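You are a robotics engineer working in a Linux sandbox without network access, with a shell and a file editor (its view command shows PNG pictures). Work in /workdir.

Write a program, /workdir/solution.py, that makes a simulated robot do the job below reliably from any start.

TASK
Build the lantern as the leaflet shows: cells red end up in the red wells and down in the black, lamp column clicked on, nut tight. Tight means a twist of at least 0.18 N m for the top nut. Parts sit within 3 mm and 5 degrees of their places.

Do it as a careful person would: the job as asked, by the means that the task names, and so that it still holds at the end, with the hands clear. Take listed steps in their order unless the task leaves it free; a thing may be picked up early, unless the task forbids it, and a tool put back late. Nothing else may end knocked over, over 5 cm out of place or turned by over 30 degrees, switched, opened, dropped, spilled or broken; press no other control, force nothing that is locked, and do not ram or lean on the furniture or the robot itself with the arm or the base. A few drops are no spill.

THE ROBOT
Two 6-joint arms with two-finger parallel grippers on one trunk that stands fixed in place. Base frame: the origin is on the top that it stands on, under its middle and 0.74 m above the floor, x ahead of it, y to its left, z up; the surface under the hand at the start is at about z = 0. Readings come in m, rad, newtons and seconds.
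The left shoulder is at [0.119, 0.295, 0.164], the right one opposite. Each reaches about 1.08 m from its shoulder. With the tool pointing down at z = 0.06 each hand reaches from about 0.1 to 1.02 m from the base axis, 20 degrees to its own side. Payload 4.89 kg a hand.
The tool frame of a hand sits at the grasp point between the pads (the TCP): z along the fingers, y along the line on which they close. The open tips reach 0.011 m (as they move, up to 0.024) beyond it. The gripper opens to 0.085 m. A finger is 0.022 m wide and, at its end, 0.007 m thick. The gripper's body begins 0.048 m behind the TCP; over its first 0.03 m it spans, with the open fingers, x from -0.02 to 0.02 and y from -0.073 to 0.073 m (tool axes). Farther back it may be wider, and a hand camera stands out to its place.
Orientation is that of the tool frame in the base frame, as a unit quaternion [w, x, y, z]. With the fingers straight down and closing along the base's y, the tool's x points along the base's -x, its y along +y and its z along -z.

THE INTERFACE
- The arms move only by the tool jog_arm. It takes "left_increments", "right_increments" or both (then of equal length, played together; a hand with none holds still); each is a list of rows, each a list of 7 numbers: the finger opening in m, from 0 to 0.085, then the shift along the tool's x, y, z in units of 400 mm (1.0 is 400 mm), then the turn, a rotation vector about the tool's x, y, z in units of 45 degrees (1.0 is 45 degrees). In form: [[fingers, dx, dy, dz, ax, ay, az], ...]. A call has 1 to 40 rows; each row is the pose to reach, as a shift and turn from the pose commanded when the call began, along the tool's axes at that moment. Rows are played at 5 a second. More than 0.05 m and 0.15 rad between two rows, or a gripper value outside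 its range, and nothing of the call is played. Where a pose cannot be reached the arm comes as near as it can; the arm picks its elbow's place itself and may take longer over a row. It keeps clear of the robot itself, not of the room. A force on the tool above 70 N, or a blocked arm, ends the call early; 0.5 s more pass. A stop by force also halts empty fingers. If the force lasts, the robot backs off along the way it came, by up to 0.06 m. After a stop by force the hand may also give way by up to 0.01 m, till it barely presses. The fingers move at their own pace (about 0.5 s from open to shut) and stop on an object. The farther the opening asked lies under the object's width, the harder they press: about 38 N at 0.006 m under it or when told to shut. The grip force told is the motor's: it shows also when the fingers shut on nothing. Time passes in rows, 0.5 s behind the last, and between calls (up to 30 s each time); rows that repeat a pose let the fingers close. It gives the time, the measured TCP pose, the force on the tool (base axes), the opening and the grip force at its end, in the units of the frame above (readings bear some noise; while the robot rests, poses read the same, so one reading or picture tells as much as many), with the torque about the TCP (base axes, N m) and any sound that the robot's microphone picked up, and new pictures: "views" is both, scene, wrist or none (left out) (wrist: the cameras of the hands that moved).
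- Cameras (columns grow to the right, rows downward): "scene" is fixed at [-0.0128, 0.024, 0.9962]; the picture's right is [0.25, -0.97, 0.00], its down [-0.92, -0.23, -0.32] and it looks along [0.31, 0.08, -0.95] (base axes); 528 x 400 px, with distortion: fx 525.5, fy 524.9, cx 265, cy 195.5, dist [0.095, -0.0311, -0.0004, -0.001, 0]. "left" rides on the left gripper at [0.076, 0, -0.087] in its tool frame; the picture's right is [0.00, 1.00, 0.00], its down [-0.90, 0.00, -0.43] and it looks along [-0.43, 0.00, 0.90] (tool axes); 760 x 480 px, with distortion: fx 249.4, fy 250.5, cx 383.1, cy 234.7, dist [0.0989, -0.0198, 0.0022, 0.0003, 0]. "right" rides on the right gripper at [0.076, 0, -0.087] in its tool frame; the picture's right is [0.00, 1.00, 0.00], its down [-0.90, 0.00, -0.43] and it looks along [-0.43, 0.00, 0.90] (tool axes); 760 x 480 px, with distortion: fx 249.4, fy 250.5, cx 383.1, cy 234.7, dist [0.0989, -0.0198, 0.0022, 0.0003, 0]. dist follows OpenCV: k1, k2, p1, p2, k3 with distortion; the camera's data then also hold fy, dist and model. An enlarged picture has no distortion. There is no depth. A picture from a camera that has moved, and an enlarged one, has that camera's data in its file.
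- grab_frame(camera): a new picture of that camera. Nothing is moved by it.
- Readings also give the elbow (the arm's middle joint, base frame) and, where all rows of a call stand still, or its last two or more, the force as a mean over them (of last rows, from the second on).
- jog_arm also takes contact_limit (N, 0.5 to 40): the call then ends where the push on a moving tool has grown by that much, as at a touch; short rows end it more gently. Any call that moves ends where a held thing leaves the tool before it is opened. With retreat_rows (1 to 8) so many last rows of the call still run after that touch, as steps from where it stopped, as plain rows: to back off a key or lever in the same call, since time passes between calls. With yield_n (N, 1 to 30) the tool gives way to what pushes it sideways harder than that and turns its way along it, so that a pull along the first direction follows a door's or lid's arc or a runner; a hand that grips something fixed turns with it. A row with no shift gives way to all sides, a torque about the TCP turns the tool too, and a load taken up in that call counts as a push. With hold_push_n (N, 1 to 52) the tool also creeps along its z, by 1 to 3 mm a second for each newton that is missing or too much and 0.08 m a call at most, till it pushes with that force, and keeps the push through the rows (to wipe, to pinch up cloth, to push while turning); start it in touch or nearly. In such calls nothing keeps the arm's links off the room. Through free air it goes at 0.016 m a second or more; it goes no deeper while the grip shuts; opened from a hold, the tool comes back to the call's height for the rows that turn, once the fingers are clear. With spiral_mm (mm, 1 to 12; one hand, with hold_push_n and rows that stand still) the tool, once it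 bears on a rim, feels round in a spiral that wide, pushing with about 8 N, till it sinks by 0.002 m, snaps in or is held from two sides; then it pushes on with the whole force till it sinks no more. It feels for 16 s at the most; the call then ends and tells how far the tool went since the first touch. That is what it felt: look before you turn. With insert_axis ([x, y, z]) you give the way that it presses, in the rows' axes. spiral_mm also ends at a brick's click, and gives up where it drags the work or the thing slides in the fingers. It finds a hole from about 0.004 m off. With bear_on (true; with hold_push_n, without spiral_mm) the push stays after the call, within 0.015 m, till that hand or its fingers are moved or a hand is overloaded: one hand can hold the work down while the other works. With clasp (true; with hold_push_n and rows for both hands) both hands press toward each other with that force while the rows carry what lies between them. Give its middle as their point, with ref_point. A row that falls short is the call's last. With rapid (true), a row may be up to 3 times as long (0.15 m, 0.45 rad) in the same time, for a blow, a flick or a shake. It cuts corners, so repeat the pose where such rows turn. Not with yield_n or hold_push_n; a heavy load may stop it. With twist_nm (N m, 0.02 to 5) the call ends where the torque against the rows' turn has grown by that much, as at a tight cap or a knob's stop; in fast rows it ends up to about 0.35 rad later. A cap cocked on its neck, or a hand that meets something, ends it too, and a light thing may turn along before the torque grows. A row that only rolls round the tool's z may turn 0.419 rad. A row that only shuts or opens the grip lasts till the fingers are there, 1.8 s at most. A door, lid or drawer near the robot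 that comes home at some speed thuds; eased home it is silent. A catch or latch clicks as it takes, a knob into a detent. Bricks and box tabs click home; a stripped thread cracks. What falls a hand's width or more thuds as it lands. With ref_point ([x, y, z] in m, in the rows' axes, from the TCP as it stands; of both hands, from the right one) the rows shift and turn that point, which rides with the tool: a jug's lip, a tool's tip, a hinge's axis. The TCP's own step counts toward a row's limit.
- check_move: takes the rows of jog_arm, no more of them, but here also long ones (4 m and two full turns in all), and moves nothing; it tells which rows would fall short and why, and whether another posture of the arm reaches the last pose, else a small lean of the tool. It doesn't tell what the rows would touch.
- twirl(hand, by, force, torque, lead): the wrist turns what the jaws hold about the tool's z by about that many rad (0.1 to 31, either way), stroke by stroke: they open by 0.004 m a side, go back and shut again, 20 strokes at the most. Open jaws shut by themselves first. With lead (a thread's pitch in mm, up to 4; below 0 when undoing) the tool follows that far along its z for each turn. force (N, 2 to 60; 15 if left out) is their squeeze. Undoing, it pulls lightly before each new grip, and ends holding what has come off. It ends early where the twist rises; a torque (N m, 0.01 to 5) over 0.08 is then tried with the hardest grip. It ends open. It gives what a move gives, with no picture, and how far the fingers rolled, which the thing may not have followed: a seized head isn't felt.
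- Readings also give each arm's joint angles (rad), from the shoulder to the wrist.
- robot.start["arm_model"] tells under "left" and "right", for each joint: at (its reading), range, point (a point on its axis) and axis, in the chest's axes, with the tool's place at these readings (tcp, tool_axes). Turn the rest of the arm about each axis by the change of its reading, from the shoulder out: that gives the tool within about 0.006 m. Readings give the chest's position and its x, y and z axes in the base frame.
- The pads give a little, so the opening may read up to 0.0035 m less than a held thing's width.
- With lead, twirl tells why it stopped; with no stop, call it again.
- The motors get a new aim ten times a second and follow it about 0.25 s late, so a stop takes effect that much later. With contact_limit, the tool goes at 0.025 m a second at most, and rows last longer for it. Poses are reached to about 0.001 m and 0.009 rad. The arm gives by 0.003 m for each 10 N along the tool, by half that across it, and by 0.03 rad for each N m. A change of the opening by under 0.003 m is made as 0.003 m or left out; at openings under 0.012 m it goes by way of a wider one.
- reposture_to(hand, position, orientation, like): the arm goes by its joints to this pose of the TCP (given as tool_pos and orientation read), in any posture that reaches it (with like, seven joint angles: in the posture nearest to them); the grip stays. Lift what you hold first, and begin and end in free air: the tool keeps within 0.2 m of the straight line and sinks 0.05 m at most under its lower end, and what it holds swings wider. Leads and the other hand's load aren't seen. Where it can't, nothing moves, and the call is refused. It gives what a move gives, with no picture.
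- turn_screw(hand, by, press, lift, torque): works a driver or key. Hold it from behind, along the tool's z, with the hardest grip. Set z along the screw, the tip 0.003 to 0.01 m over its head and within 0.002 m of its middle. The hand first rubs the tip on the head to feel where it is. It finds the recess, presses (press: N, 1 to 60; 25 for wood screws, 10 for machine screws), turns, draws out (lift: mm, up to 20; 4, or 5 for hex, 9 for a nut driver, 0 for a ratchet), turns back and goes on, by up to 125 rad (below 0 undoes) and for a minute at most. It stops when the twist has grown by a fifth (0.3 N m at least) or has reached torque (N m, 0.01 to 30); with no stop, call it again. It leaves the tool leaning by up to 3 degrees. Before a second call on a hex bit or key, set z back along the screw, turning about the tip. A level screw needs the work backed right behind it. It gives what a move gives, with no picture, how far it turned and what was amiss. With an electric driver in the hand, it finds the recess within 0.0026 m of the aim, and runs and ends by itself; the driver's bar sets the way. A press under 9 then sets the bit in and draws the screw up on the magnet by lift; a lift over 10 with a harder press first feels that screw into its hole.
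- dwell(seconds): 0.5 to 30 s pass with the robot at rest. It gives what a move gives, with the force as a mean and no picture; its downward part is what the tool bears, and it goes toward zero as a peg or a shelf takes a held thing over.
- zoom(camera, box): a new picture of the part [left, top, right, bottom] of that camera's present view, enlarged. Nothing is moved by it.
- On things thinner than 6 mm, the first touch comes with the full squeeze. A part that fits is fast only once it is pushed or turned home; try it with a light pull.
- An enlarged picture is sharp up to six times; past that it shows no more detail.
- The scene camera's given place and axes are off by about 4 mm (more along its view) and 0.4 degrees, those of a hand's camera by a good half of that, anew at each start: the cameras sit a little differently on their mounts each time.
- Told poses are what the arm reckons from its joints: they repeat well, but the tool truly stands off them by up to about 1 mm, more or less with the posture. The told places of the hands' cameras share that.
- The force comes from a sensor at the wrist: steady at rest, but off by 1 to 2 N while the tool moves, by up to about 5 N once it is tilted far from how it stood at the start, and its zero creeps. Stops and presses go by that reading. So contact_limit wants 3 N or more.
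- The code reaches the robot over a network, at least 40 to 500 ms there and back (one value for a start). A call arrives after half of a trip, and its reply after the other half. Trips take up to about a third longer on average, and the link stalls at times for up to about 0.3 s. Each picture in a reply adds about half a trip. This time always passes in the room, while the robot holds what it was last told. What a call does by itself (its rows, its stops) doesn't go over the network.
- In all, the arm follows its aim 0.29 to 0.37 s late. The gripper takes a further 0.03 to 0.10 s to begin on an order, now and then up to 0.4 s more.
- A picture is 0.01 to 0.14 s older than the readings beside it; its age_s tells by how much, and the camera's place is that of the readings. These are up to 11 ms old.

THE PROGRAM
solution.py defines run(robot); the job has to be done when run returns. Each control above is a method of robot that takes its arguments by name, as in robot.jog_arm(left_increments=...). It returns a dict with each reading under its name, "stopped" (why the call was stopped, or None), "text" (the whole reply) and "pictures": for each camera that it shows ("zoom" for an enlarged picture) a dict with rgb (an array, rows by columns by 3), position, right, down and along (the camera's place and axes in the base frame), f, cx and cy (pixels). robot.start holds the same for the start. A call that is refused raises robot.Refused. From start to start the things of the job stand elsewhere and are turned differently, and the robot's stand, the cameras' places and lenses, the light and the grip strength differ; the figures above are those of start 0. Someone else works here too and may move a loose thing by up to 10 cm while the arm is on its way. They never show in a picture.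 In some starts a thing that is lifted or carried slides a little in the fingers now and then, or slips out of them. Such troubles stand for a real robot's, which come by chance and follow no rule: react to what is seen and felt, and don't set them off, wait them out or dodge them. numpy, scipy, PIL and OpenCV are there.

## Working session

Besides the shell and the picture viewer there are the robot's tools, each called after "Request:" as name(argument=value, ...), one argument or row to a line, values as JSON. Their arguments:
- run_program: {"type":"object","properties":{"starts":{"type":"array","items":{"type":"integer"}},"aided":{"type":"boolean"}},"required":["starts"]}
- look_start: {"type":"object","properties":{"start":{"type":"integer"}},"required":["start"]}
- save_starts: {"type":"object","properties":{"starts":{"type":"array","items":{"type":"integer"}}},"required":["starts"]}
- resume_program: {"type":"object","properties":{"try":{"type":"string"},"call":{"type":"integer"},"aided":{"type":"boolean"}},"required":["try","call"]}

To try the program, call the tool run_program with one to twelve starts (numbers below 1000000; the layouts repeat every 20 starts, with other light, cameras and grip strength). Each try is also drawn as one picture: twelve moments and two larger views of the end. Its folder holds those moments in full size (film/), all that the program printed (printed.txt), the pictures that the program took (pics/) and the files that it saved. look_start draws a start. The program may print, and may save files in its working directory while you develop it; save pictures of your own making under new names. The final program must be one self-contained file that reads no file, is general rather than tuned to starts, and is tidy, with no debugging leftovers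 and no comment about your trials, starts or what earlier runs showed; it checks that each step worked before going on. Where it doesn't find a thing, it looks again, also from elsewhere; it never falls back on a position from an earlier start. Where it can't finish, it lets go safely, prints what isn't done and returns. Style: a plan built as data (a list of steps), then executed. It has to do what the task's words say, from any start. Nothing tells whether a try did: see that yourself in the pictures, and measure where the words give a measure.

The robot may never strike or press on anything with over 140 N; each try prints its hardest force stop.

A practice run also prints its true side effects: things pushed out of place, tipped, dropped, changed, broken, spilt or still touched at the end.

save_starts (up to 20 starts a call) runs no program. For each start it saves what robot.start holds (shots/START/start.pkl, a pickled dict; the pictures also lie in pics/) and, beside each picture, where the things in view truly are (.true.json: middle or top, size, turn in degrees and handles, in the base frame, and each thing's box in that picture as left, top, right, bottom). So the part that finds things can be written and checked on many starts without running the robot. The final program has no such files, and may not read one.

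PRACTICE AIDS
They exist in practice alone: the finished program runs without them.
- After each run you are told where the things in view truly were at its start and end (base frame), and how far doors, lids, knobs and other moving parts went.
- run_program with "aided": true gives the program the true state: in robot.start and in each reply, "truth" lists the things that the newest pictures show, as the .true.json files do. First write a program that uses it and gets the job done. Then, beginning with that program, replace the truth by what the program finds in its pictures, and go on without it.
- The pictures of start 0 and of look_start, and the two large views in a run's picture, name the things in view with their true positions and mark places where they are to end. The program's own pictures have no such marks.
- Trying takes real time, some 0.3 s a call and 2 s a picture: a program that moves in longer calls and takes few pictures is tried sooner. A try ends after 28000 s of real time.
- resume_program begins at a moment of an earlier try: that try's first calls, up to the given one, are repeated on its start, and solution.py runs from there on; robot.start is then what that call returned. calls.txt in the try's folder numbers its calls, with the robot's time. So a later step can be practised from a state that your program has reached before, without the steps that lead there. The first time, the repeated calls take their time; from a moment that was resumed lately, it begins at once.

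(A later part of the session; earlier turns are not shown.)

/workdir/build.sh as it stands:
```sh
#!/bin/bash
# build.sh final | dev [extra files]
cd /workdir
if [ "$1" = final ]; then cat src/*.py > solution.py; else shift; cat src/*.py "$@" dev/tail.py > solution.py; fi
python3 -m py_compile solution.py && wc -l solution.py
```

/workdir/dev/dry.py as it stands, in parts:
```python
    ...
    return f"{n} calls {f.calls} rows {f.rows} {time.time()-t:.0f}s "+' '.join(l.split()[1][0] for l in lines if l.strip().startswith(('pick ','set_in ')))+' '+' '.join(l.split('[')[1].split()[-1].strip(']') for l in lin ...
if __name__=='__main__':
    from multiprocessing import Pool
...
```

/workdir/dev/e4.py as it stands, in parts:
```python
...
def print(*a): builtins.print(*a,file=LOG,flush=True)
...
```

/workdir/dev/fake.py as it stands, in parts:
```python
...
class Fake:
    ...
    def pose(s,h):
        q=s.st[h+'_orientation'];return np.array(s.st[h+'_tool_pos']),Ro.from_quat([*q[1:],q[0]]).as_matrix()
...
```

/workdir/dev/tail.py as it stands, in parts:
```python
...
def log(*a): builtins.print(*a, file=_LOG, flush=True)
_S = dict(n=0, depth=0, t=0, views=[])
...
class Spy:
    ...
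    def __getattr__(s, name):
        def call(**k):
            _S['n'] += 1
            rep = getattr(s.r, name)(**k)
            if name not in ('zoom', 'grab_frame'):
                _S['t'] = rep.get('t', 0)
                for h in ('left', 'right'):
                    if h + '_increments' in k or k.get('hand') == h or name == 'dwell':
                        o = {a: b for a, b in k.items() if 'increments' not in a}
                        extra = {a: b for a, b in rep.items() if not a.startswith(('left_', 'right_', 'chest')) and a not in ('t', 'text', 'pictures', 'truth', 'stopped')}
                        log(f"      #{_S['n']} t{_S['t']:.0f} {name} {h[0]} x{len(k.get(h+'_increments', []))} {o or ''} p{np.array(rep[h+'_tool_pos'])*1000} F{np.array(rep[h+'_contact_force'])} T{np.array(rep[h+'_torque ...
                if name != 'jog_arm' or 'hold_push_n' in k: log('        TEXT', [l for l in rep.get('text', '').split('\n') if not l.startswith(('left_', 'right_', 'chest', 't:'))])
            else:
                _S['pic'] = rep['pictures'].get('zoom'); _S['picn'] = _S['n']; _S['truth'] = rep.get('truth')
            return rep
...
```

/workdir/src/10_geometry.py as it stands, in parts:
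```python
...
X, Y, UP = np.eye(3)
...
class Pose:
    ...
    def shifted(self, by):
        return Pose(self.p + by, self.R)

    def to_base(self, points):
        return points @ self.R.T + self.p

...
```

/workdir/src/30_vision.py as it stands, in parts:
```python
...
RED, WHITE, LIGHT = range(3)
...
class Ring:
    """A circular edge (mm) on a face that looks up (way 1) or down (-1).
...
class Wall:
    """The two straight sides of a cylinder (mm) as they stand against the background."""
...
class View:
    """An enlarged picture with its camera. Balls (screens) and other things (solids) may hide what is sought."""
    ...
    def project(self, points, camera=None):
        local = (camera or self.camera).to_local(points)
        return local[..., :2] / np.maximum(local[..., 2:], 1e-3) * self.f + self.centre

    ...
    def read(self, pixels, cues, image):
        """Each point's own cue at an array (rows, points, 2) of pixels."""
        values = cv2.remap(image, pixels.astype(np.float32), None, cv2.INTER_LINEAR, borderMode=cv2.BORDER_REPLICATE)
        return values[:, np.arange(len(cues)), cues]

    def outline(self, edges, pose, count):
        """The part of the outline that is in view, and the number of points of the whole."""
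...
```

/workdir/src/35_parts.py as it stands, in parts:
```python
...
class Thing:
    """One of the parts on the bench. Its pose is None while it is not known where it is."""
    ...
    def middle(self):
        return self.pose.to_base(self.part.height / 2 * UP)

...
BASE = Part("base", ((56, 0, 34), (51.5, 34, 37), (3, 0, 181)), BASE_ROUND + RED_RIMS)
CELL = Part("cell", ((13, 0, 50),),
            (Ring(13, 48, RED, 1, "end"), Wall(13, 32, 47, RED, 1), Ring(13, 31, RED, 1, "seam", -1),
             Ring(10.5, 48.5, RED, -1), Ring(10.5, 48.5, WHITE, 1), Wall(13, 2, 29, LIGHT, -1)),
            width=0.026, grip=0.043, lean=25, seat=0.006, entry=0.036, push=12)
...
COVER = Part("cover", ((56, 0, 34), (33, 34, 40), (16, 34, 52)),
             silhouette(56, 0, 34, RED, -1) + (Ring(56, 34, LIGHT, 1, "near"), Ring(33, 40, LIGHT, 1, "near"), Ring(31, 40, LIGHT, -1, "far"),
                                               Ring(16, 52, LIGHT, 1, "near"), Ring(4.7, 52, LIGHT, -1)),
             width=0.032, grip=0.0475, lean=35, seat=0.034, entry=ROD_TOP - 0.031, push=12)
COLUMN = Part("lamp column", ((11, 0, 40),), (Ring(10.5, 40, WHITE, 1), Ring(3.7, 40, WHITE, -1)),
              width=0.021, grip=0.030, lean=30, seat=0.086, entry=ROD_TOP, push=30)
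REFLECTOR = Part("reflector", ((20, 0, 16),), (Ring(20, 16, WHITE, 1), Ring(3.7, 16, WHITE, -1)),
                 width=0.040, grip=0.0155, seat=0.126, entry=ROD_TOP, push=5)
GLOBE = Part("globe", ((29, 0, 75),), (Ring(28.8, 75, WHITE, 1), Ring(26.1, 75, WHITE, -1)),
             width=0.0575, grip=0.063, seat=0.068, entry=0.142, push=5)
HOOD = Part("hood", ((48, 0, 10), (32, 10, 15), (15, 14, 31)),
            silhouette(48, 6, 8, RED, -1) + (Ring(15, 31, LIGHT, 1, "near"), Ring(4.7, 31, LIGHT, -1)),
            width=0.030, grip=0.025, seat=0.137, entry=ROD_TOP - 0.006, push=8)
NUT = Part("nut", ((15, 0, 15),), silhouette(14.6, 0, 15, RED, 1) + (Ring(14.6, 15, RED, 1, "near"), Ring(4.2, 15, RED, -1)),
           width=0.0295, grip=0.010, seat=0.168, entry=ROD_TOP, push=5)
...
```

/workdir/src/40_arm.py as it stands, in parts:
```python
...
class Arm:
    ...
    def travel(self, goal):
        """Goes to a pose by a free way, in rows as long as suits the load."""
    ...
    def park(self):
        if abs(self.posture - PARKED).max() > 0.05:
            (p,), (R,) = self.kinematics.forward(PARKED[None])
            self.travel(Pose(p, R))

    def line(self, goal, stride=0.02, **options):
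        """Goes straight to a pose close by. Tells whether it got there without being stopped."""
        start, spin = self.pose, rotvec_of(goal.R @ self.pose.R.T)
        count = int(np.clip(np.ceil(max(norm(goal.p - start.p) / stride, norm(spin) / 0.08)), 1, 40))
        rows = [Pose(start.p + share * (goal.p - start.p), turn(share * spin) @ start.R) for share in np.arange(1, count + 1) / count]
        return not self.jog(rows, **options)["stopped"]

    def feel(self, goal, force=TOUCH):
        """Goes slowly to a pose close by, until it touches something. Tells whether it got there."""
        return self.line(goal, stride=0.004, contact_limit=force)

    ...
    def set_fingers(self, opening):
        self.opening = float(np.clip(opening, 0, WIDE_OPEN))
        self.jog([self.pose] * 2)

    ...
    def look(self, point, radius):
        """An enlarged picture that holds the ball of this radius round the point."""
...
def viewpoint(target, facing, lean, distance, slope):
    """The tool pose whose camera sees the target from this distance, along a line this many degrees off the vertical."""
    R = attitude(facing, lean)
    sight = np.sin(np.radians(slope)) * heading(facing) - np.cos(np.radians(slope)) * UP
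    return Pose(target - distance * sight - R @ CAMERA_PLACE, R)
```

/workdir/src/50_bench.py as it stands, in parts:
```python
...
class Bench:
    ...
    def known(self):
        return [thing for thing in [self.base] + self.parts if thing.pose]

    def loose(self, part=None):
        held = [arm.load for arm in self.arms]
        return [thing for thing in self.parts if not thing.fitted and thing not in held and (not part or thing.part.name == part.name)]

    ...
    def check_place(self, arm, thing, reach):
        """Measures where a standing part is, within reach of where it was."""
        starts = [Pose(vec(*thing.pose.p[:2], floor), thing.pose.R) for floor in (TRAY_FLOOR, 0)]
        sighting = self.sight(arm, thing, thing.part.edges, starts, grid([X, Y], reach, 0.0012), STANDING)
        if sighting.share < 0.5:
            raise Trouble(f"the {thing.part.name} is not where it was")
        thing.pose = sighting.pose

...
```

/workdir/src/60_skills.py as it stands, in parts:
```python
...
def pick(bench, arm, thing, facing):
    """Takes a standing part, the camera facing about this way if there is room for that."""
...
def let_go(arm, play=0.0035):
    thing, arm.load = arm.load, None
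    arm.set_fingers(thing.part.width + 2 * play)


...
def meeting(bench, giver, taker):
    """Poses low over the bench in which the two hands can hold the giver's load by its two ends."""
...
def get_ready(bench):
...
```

View /workdir/runs/010_start0/film.png

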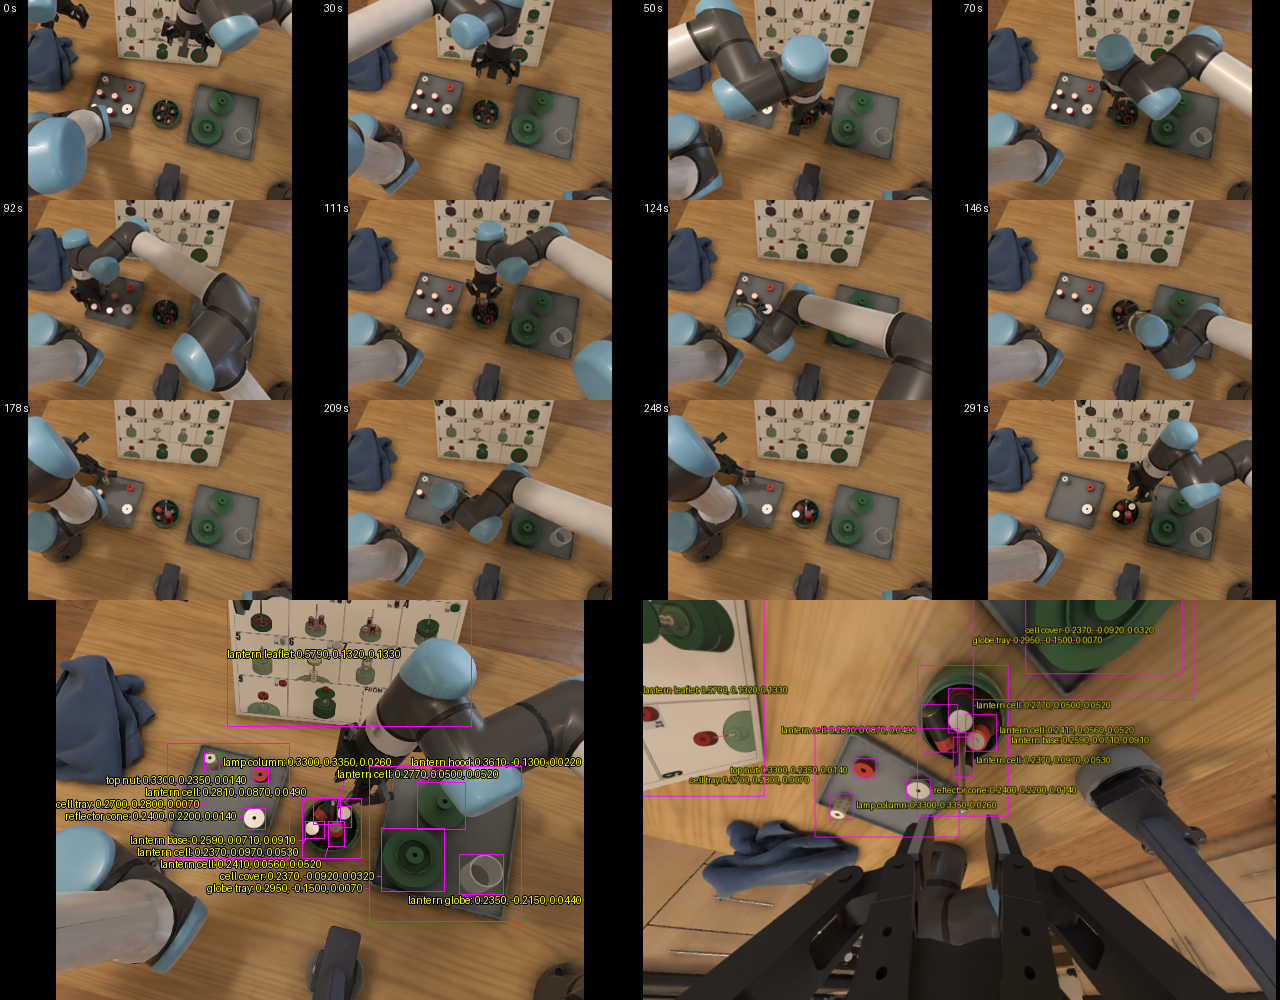

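```bash
cd /workdir && sed -i "s/if not a.startswith(('left_', 'right_', 'chest')) and a not in/if not a.startswith(('left', 'right', 'chest')) and a not in/; s/{rep\['stopped'\] or ''} /{(rep['stopped'] or '').replace('the force on the tool changed by as much as was asked','touch')[:150]} /" dev/tail.py && cat > dev/show.py <<'E'
"""show.py run_dir pic_numbers... : draws the best fit of those pictures into m.png"""
import sys,glob,pickle,numpy as np,cv2
from PIL import Image
for f in sorted(glob.glob('/workdir/src/[1-5]*.py')): exec(open(f).read())
PARTS={p.name:p for p in(BASE,CELL,COVER,COLUMN,REFLECTOR,GLOBE,HOOD,NUT)}
def load(run,d):
    rgb=np.array(Image.open(f"{run}/pics/{d['n']:03d}_zoom.png").convert('RGB'))
    p,R=d['camera']
    v=View(dict(rgb=rgb,position=p,right=R[:,0],down=R[:,1],along=R[:,2],f=d['f'],cx=d['centre'][0],cy=d['centre'][1]),np.zeros(6),0,d['screens'])
    v.solids=[Thing(PARTS[n],Pose(p,R)) for n,p,R in d['solids']];v.rgb=rgb
    return v
def best_of(run):
    B={}
    for d in pickle.load(open(run+'/views.pkl','rb')):
        if d['n'] not in B or d['share']>B[d['n']]['share']: B[d['n']]=d
    return B
def draw(v,E,pose,text=''):
    im=v.rgb.copy();o,_=v.outline(E,pose,72)
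    for u,c in zip(v.project(pose.to_base(o.points)),o.cues): cv2.circle(im,tuple((u*16).astype(int).tolist()),24,[(0,255,255),(0,80,255),(255,255,0)][c],-1,cv2.LINE_AA,4)
    cv2.putText(im,text,(5,25),0,0.8,(255,255,255),2)
    return im
def sheet(ims,cols=3,scale=0.8,out='/workdir/m.png'):
    ims=ims+[0*ims[0]]*(-len(ims)%cols)
    im=np.vstack([np.hstack(ims[i:i+cols]) for i in range(0,len(ims),cols)])
    Image.fromarray(cv2.resize(im,None,fx=scale,fy=scale,interpolation=cv2.INTER_AREA)).save(out)
if __name__=='__main__':
    run=sys.argv[1];B=best_of(run);ims=[]
    for n in map(int,sys.argv[2:]):
        if n in B:
            d=B[n];ims.append(draw(load(run,d),eval(d['edges']),Pose(*d['pose']),f"{n} {d['share']:.2f}"))
        else: ims.append(np.array(Image.open(f"{run}/pics/{n:03d}_zoom.png").convert('RGB')))
    sheet(ims,min(3,len(ims)) if len(ims)!=4 else 2,0.66 if len(ims)>4 or len(ims)==3 else 1)
E
grep "check_" runs/010_start0/log.txt | tail -12; python3 dev/show.py runs/010_start0 42 45 55 58 107 117 116 54 70
```

```text
    check_place left cell 0.015 pic#93 share 0.72 [270.21 275.51   6.01] tilt[0. 0.] cpu0.1
    check_place left cell 0.004 pic#96 share 0.77 [269.99 276.64   6.02] tilt[ 0.01 -0.  ] cpu0.1
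    check_load left pic#107 share 0.48 off[ 4.41 -0.92 -1.85] rot[-0.36 -1.74 -0.46] cpu0.1
    check_base right pic#116 share 0.84 [258.28  70.88   0.13] tilt[-0. -0.] yaw 38.0 cpu0.0
    check_load right pic#117 share 0.42 off[-0.79  0.58 -8.04] rot[-0.32  0.21 -0.13] cpu0.1
    check_load right pic#120 share 0.53 off[ 1.43  0.63 -9.34] rot[-0.32 -6.11 -0.17] cpu0.1
    check_place left cell 0.015 pic#133 share 0.69 [270.04 335.81   6.  ] tilt[0. 0.] cpu0.1
    check_place left cell 0.004 pic#136 share 0.72 [269.6  336.13   6.  ] tilt[0. 0.] cpu0.1
    check_load left pic#146 share 0.58 off[ 2.92 -1.02 -0.74] rot[ 0.07 -0.15  0.12] cpu0.1
    check_base right pic#155 share 0.68 [259.08  71.84   0.17] tilt[-0. -0.] yaw 38.2 cpu0.0
    check_load right pic#156 share 0.67 off[ 0.17  0.25 -7.86] rot[-0.04  5.14  0.13] cpu0.1
    check_load right pic#159 share 0.56 off[-6.95  0.64 -2.45] rot[-0.02 -4.96  0.12] cpu0.1Traceback (most recent call last):
  File "/workdir/dev/show.py", line 30, in <module>
    d=B[n];ims.append(draw(load(run,d),eval(d['edges']),Pose(*d['pose']),f"{n} {d['share']:.2f}"))
                           ~~~~^^^^^^^
  File "/workdir/dev/show.py", line 7, in load
    rgb=np.array(Image.open(f"{run}/pics/{d['n']:03d}_zoom.png").convert('RGB'))
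                 ~~~~~~~~~~^^^^^^^^^^^^^^^^^^^^^^^^^^^^^^^^^^^^^
    fp = builtins.open(filename, "rb")
FileNotFoundError: [Errno 2] No such file or directory: 'runs/010_start0/pics/042_zoom.png'
```

View /workdir/m.png

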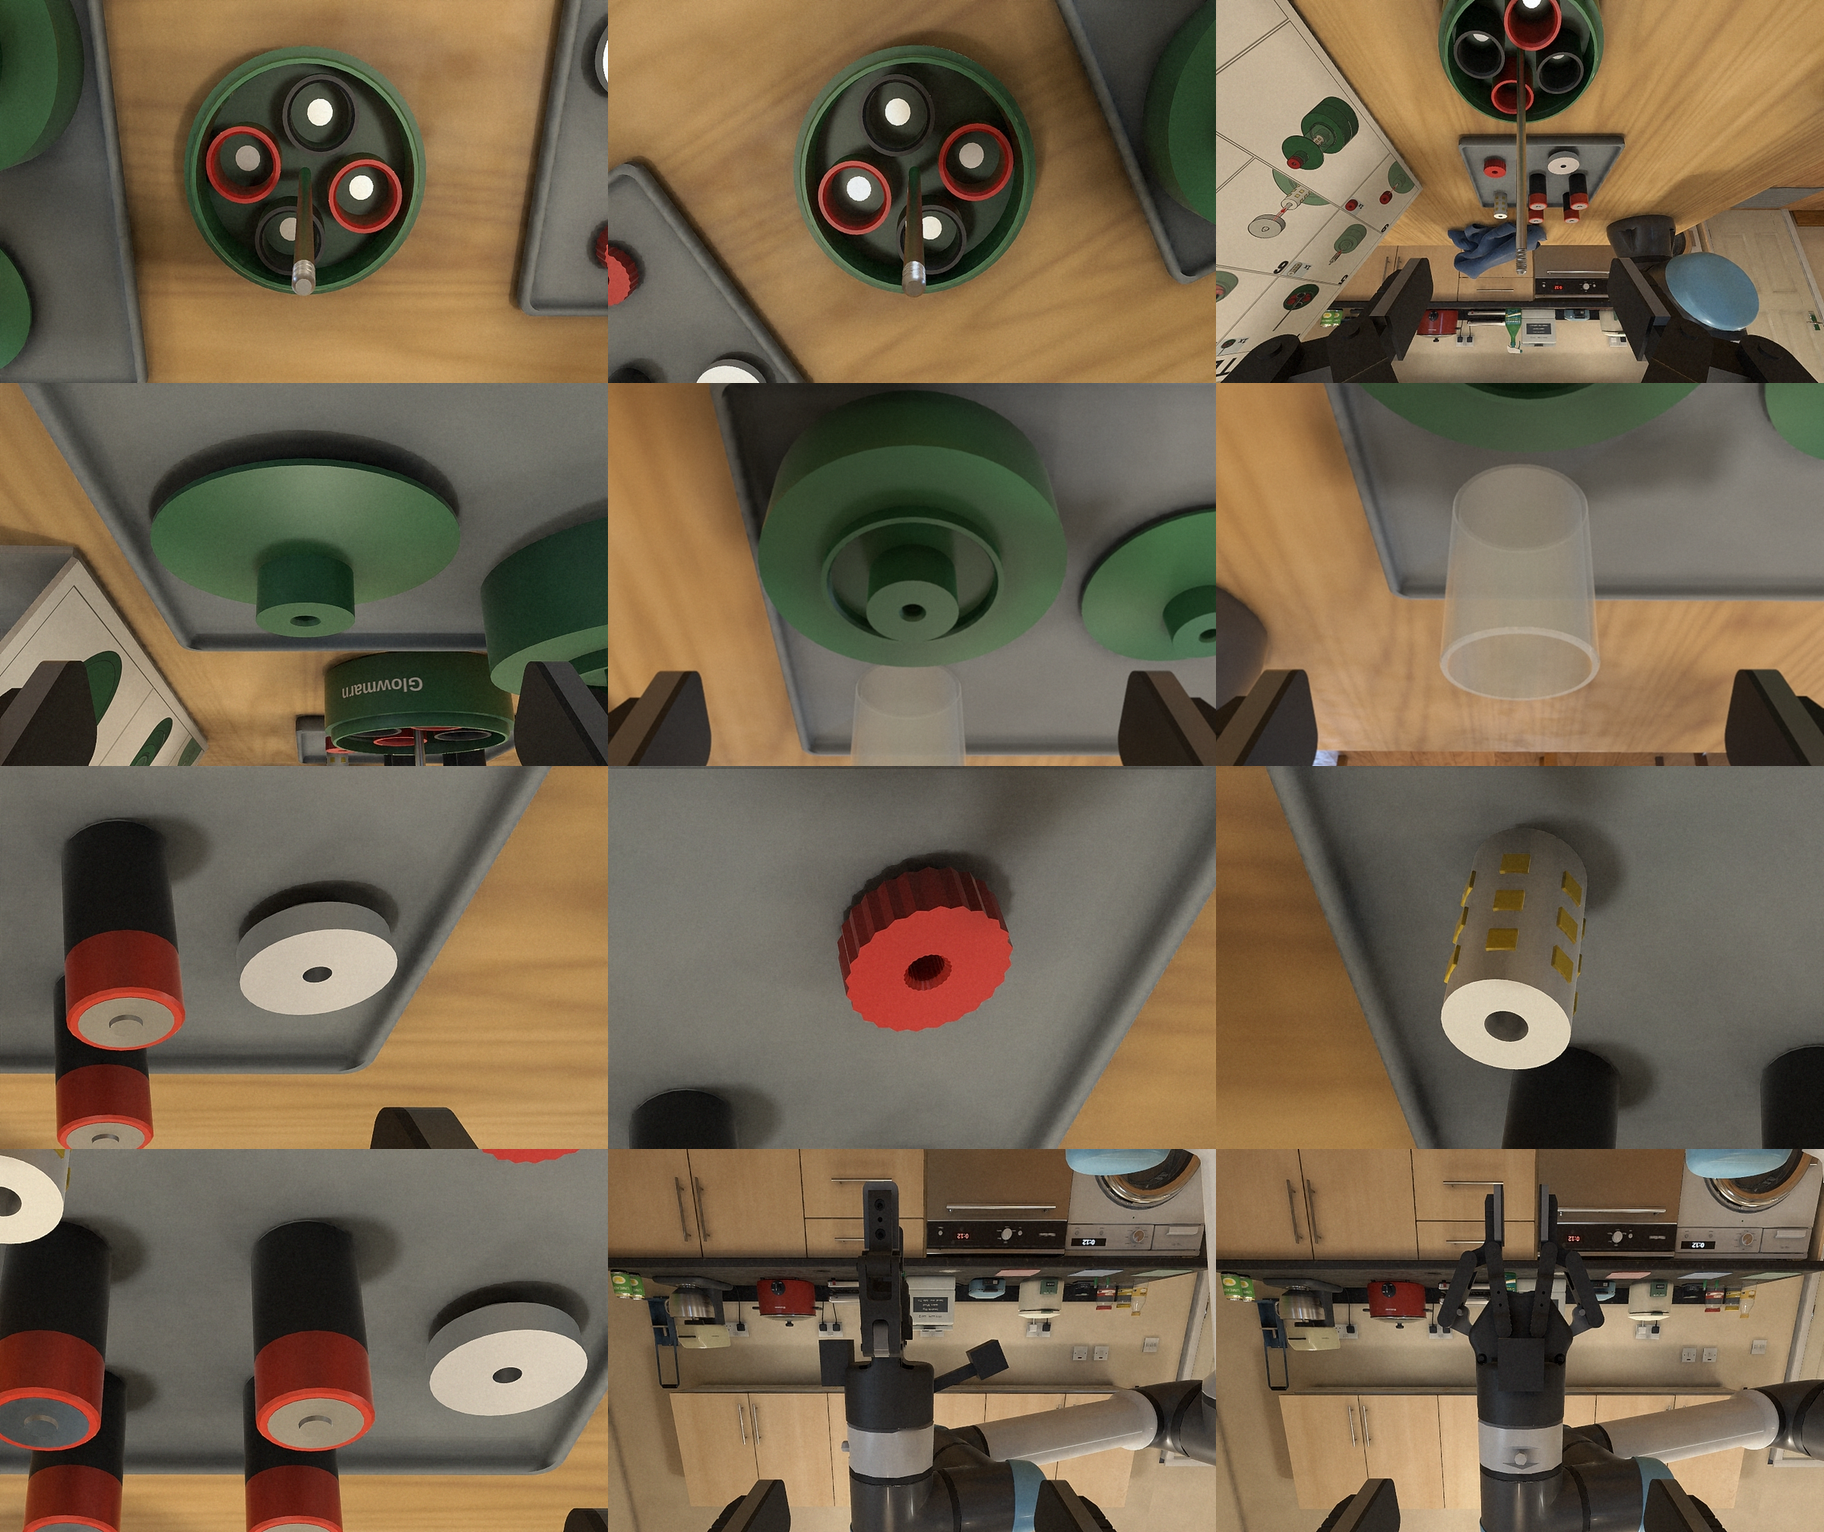

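```bash
cd /workdir && ls runs/010_start0/pics | grep png | tr '\n' ' '; grep -c zoom runs/010_start0/calls.txt; grep zoom runs/010_start0/calls.txt | awk '{printf "%s ",$1}'; grep -o "survey.*" runs/010_start0/log.txt | cut -c200-400
```

```text
000_left.png 000_right.png 000_scene.png 006_zoom.png 007_zoom.png 008_zoom.png 010_zoom.png 011_zoom.png 012_zoom.png 013_zoom.png 014_zoom.png 015_zoom.png 016_zoom.png 019_zoom.png 021_zoom.png 024_zoom.png 028_zoom.png 031_zoom.png 035_zoom.png 037_zoom.png 040_zoom.png 044_zoom.png 047_zoom.png 053_zoom.png 057_zoom.png 068_zoom.png 069_zoom.png 072_zoom.png 083_zoom.png 087_zoom.png 094_zoom.png 095_zoom.png 099_zoom.png 114_zoom.png 118_zoom.png 130_zoom.png 141_zoom.png 142_zoom.png 145_zoom.png 160_zoom.png 163_zoom.png 175_zoom.png 185_zoom.png 186_zoom.png 190_zoom.png 42
5 6 7 8 9 10 11 12 13 14 16 18 20 23 25 28 30 32 35 37 42 45 54 55 58 67 70 76 77 80 93 96 107 116 117 120 133 136 146 155 156 159   6.] | nut [325. 229.   6.] | reflector [235. 214.   6.] | lamp column [325. 329.   6.] cpu15.1
```

```bash
cd /workdir && python3 - <<'E'
p='dev/show.py';s=open(p).read()
s=s.replace('''def load(run,d):
    rgb=np.array(Image.open(f"{run}/pics/{d['n']:03d}_zoom.png").convert('RGB'))''','''def picture(run,n):
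    calls=[int(l.split()[0]) for l in open(run+'/calls.txt') if 'zoom' in l]
    files=sorted(glob.glob(run+'/pics/*_zoom.png'),key=lambda f:int(f.split('/')[-1].split('_')[0]))
    calls=calls[len(calls)-len(files):]
    return np.array(Image.open(files[calls.index(n)]).convert('RGB'))
def load(run,d):
    rgb=picture(run,d['n'])''')
s=s.replace('''np.array(Image.open(f"{run}/pics/{n:03d}_zoom.png").convert('RGB'))''','picture(run,n)')
open(p,'w').write(s)
E
rm m.png; python3 dev/show.py runs/010_start0 42 45 55 58 107 117 116 54 156
```

```text
(no output)
```

View /workdir/m.png

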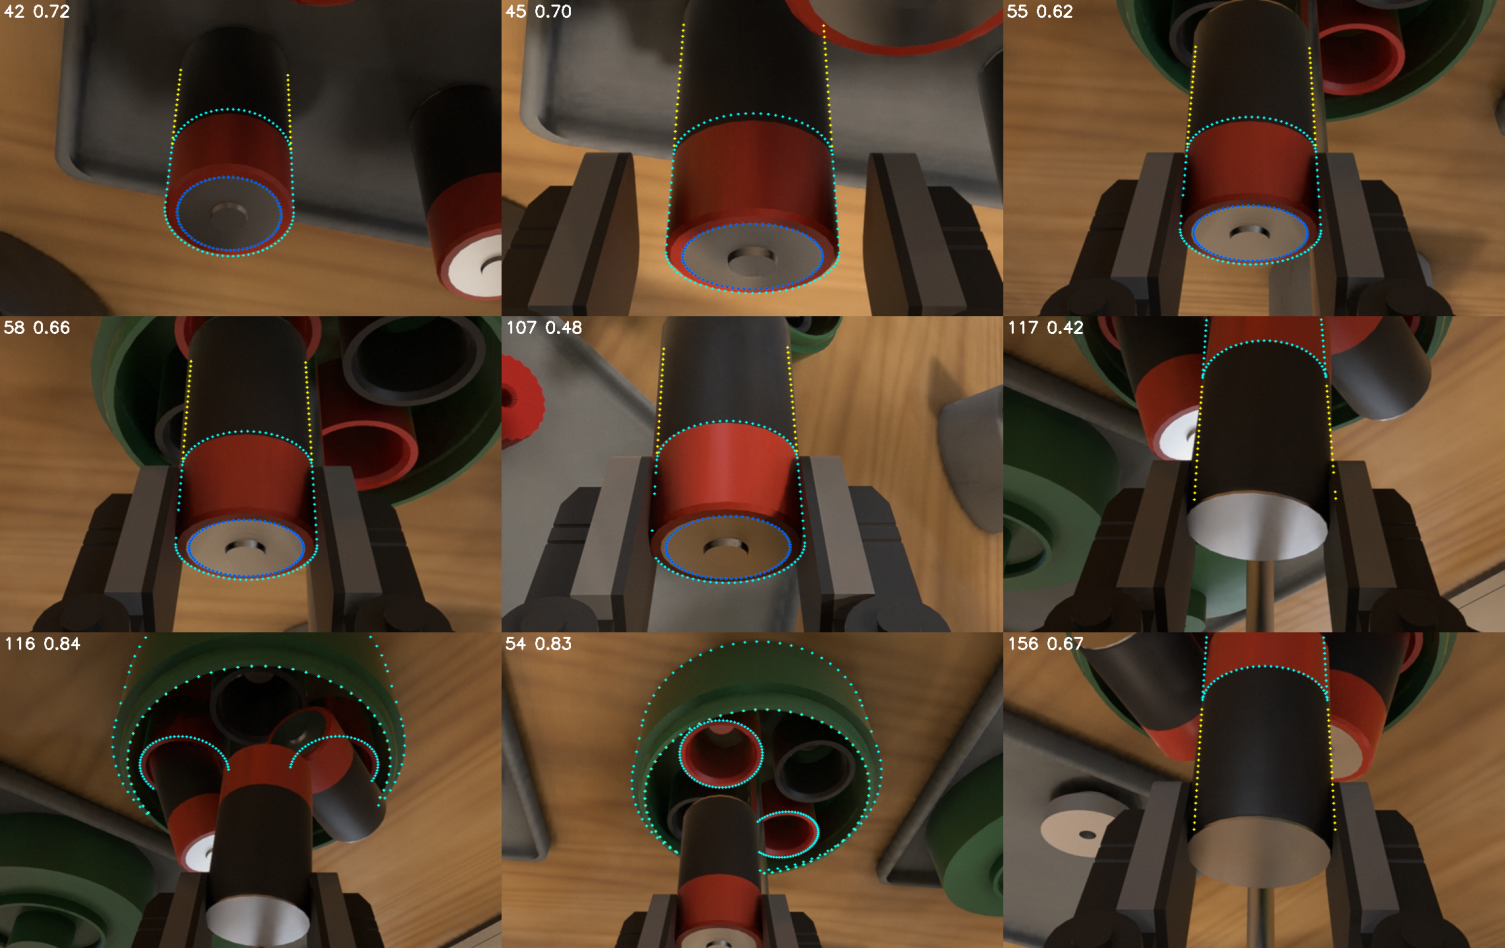

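```bash
cd /workdir && cat > dev/p2.py <<'E'
def run(robot):
    bench = Bench(robot)
    get_ready(bench)
    D = []
    def keep(tag, arm, thing, r):
        v = arm.look(thing.middle(), r)
        D.append(dict(n=_S['picn'], tag=tag, part=thing.part.name, pose=(thing.pose.p, thing.pose.R), camera=(v.camera.p, v.camera.R), f=v.f, centre=v.centre, screens=v.screens, rgb=_S['pic']['rgb'],
                      solids=[(s.part.name, s.pose.p, s.pose.R) for s in bench.known() if s is not thing and s.part is not GLOBE]))
        pickle.dump(D, open('D.pkl', 'wb'))
    for part in (CELL, COLUMN, REFLECTOR, NUT, COVER, HOOD, GLOBE):
        try:
            thing = max(bench.loose(part), key=lambda t: t.pose.p[0] - t.pose.p[1])
            arm = bench.arms[0 if part in (COVER, HOOD, GLOBE) else 1]
            other = bench.other(arm); other.park()
            arm.set_fingers(0.085)
            r = np.hypot(part.radius, part.height / 2) * 1.15
            first = True
            for lean, dist, slope, f0 in ((0, 0.17, 20, 0), (0, 0.18, 0, 90), (25, 0.16, 45, 90), (25, 0.16, 45, -90), (25, 0.16, 45, 180), (40, 0.17, 62, 0)):
                for df in (0, 30, -30, 60, -60, 90, -90):
                    try: arm.travel(viewpoint(thing.middle(), f0 + df, lean, dist + part.height / 2, slope))
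                    except NoWay: continue
                    if first:
                        try: bench.check_place(arm, thing, 0.012)
                        except Trouble: pass
                        first = False
                    keep('stand', arm, thing, r); break
            pick(bench, arm, thing, 0)
            home = arm.pose
            keep('held', arm, thing, r)
            give, take = meeting(bench, arm, other)
            up = 0.06 * UP
            arm.travel(give.shifted(up)); other.set_fingers(0.085); other.travel(take.shifted(up - 0.07 * thing.pose.axis))
            keep('under', other, thing, r); keep('held', arm, thing, r)
            other.park()
            arm.travel(home.shifted(0.03 * UP)); arm.feel(home.shifted(-0.024 * UP)); let_go(arm); arm.line(arm.pose.shifted(0.06 * UP))
        except Trouble as e:
            log('FAIL', e)
            if arm.load:
                other.park(); arm.travel(home.shifted(0.03 * UP)); arm.feel(home.shifted(-0.024 * UP)); let_go(arm); arm.line(arm.pose.shifted(0.06 * UP))
E
python3 - <<'E'
p='/workdir/src/35_parts.py';s=open(p).read()
s=s.replace('Wall(13, 32, 47, RED, 1), Ring(13, 31, RED, 1, "seam", -1)','Wall(13, 34, 47, RED, 1), Ring(13, 32.6, RED, 1, "seam", -1)')
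open(p,'w').write(s)
E
./build.sh dev dev/p2.py && echo > dev/drypatch.py && cat > dev/drypatch.py <<'E'
_S['pic']={'rgb':0};_S['picn']=0
E
python3 dev/dry.py 15; grep FAIL /tmp/fk/15/log.txt; python3 -c "
import pickle;print([(d['part'],d['tag']) for d in pickle.load(open('/tmp/fk/15/D.pkl','rb'))].__len__())"
```

```text
1291 solution.py
15 calls 175 rows 1972 9s r r r r l l l 163.58 168.49 231.85 258.23 141.13 230.51  !! route the left arm has no room where it should go / !! route the left arm has no room where it should go / !! route the left arm has no room where it should go
63
```

Request:
run_program(
  starts=[15],
  aided=true,
)

```text
start 15: the program ran to its end; ended at 576 s after 261 calls; force stops 0; side effects: none; picture: runs/011_start15/film.png
truly, at the start (base frame, m): lantern base middle [0.344, -0.032, 0.091], turned 31.0 degrees; lantern cell middle [0.26, 0.235, 0.031], turned -180.0 degrees; lantern cell middle [0.26, 0.175, 0.031], turned -180.0 degrees; lantern cell middle [0.32, 0.235, 0.031], turned -180.0 degrees; lantern cell middle [0.32, 0.175, 0.031], turned -180.0 degrees; cell cover middle [0.287, -0.192, 0.032], turned 180.0 degrees; reflector cone middle [0.29, 0.12, 0.014], turned -180.0 degrees; lantern globe middle [0.285, -0.315, 0.044], turned 180.0 degrees; lantern hood middle [0.411, -0.23, 0.022], turned 180.0 degrees; lamp column middle [0.38, 0.235, 0.026], turned -180.0 degrees; top nut middle [0.38, 0.135, 0.014], turned -180.0 degrees; lantern leaflet middle [0.596, -0.002, 0.133], turned -92.0 degrees; blue shorts middle [0.421, 0.491, 0.034], its own corners (two of the hem, then the upper outer ends) [[0.431, 0.537, 0.001], [0.302, 0.528, 0.001], [0.303, 0.424, 0.005], [0.451, 0.398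, 0.002]], the middle of its top edge [0.345, 0.471, 0.001], 18% lying open; globe tray middle [0.345, -0.25, 0.007], turned -90.0 degrees; cell tray middle [0.32, 0.18, 0.007], turned -90.0 degrees
truly, at the end (base frame, m): lantern base middle [0.344, -0.032, 0.091], turned 31.0 degrees; lantern cell middle [0.26, 0.235, 0.031], turned 180.0 degrees; lantern cell middle [0.26, 0.175, 0.031], turned 180.0 degrees; cell cover middle [0.287, -0.192, 0.032], turned 180.0 degrees; reflector cone middle [0.29, 0.12, 0.014], turned -180.0 degrees; lantern globe middle [0.285, -0.315, 0.044], turned 180.0 degrees; lantern hood middle [0.415, -0.231, 0.022], turned 180.0 degrees; lamp column middle [0.38, 0.235, 0.026], turned -180.0 degrees; top nut middle [0.38, 0.135, 0.014], turned 180.0 degrees; globe tray middle [0.345, -0.25, 0.007], turned -90.0 degrees; lantern leaflet middle [0.596, -0.002, 0.133], turned -92.0 degrees
```

```bash
cd /workdir && grep -E "FAIL|!!|check_|pick |slipped" runs/011_start15/log.txt | grep -v "route the" | cut -c1-170; grep -E "gap[0-9.]+/3[0-9]" runs/011_start15/log.txt | grep " x2 " | cut -c1-130; python3 - <<'E'
import pickle,numpy as np,sys
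sys.path.insert(0,'dev')
from show import sheet
D=pickle.load(open('runs/011_start15/D.pkl','rb'))
print([(i,d['part'],d['tag']) for i,d in enumerate(D) if d['tag']!='stand'],len(D))
sheet([d['rgb'] for d in D if d['tag']=='under'],3,0.66)
E
```

```text
check_place right cell 0.012 pic#41 share 0.95 [319.67 175.41   6.02] tilt[-0. -0.] cpu0.1
pick right cell 0
  check_place right cell 0.015 pic#58 share 0.97 [319.89 175.52   6.03] tilt[-0.  0.] cpu0.1
  check_place right cell 0.004 pic#61 share 0.97 [320.43 175.58   6.1 ] tilt[-0.  0.] cpu0.1
check_place right lamp column 0.012 pic#82 share 0.50 [379.85 235.49   6.01] tilt[-0. -0.] cpu0.1
pick right lamp column 0
  check_place right lamp column 0.015 pic#99 share 0.50 [379.97 235.24   6.02] tilt[-0.  0.] cpu0.1
  check_place right lamp column 0.004 pic#102 share 0.54 [380.79 235.63   6.03] tilt[-0. -0.] cpu0.1
check_place right reflector 0.012 pic#123 share 1.00 [289.55 120.35   6.01] tilt[-0.  0.] cpu0.1
pick right reflector 0
  check_place right reflector 0.015 pic#140 share 1.00 [290.46 120.52   6.03] tilt[0. 0.] cpu0.1
  check_place right reflector 0.004 pic#143 share 1.00 [290.43 120.34   6.05] tilt[0. 0.] cpu0.1
check_place right nut 0.012 pic#161 share 0.58 [380.   135.33   6.  ] tilt[-0.  0.] cpu0.1
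pick right nut 0
  check_place right nut 0.015 pic#178 share 0.56 [380.05 135.24   6.  ] tilt[-0.  0.] cpu0.1
    !! check_place the nut is not where it was
  !! pick the nut is not where it was
FAIL the nut is not where it was
check_place left cover 0.012 pic#185 share 0.64 [ 288.18 -192.4     6.05] tilt[-0. -0.] cpu0.1
pick left cover 0
    !! check_place the cover is not where it was
  !! pick the cover is not where it was
FAIL the cover is not where it was
check_place left hood 0.012 pic#204 share 0.60 [ 412.39 -230.44    6.04] tilt[-0. -0.] cpu0.1
pick left hood 0
  check_place left hood 0.015 pic#219 share 0.73 [ 412.57 -230.25    6.04] tilt[-0.  0.] cpu0.1
  check_place left hood 0.004 pic#222 share 0.61 [ 412.85 -230.15    6.06] tilt[-0.  0.] cpu0.1
check_place left globe 0.012 pic#244 share 0.58 [ 286.78 -315.4     6.01] tilt[ 0. -0.] cpu0.1
pick left globe 0
  check_place left globe 0.015 pic#258 share 0.55 [ 286.86 -315.08    6.02] tilt[0. 0.] cpu0.1
    !! check_place the globe is not where it was
  !! pick the globe is not where it was
FAIL the globe is not where it was
[(6, 'cell', 'held'), (7, 'cell', 'under'), (8, 'cell', 'held'), (15, 'lamp column', 'held'), (16, 'lamp column', 'under'), (17, 'lamp column', 'held'), (24, 'reflector', 'held'), (25, 'reflector', 'under'), (26, 'reflector', 'held'), (45, 'hood', 'held'), (46, 'hood', 'under'), (47, 'hood', 'held')] 54
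```

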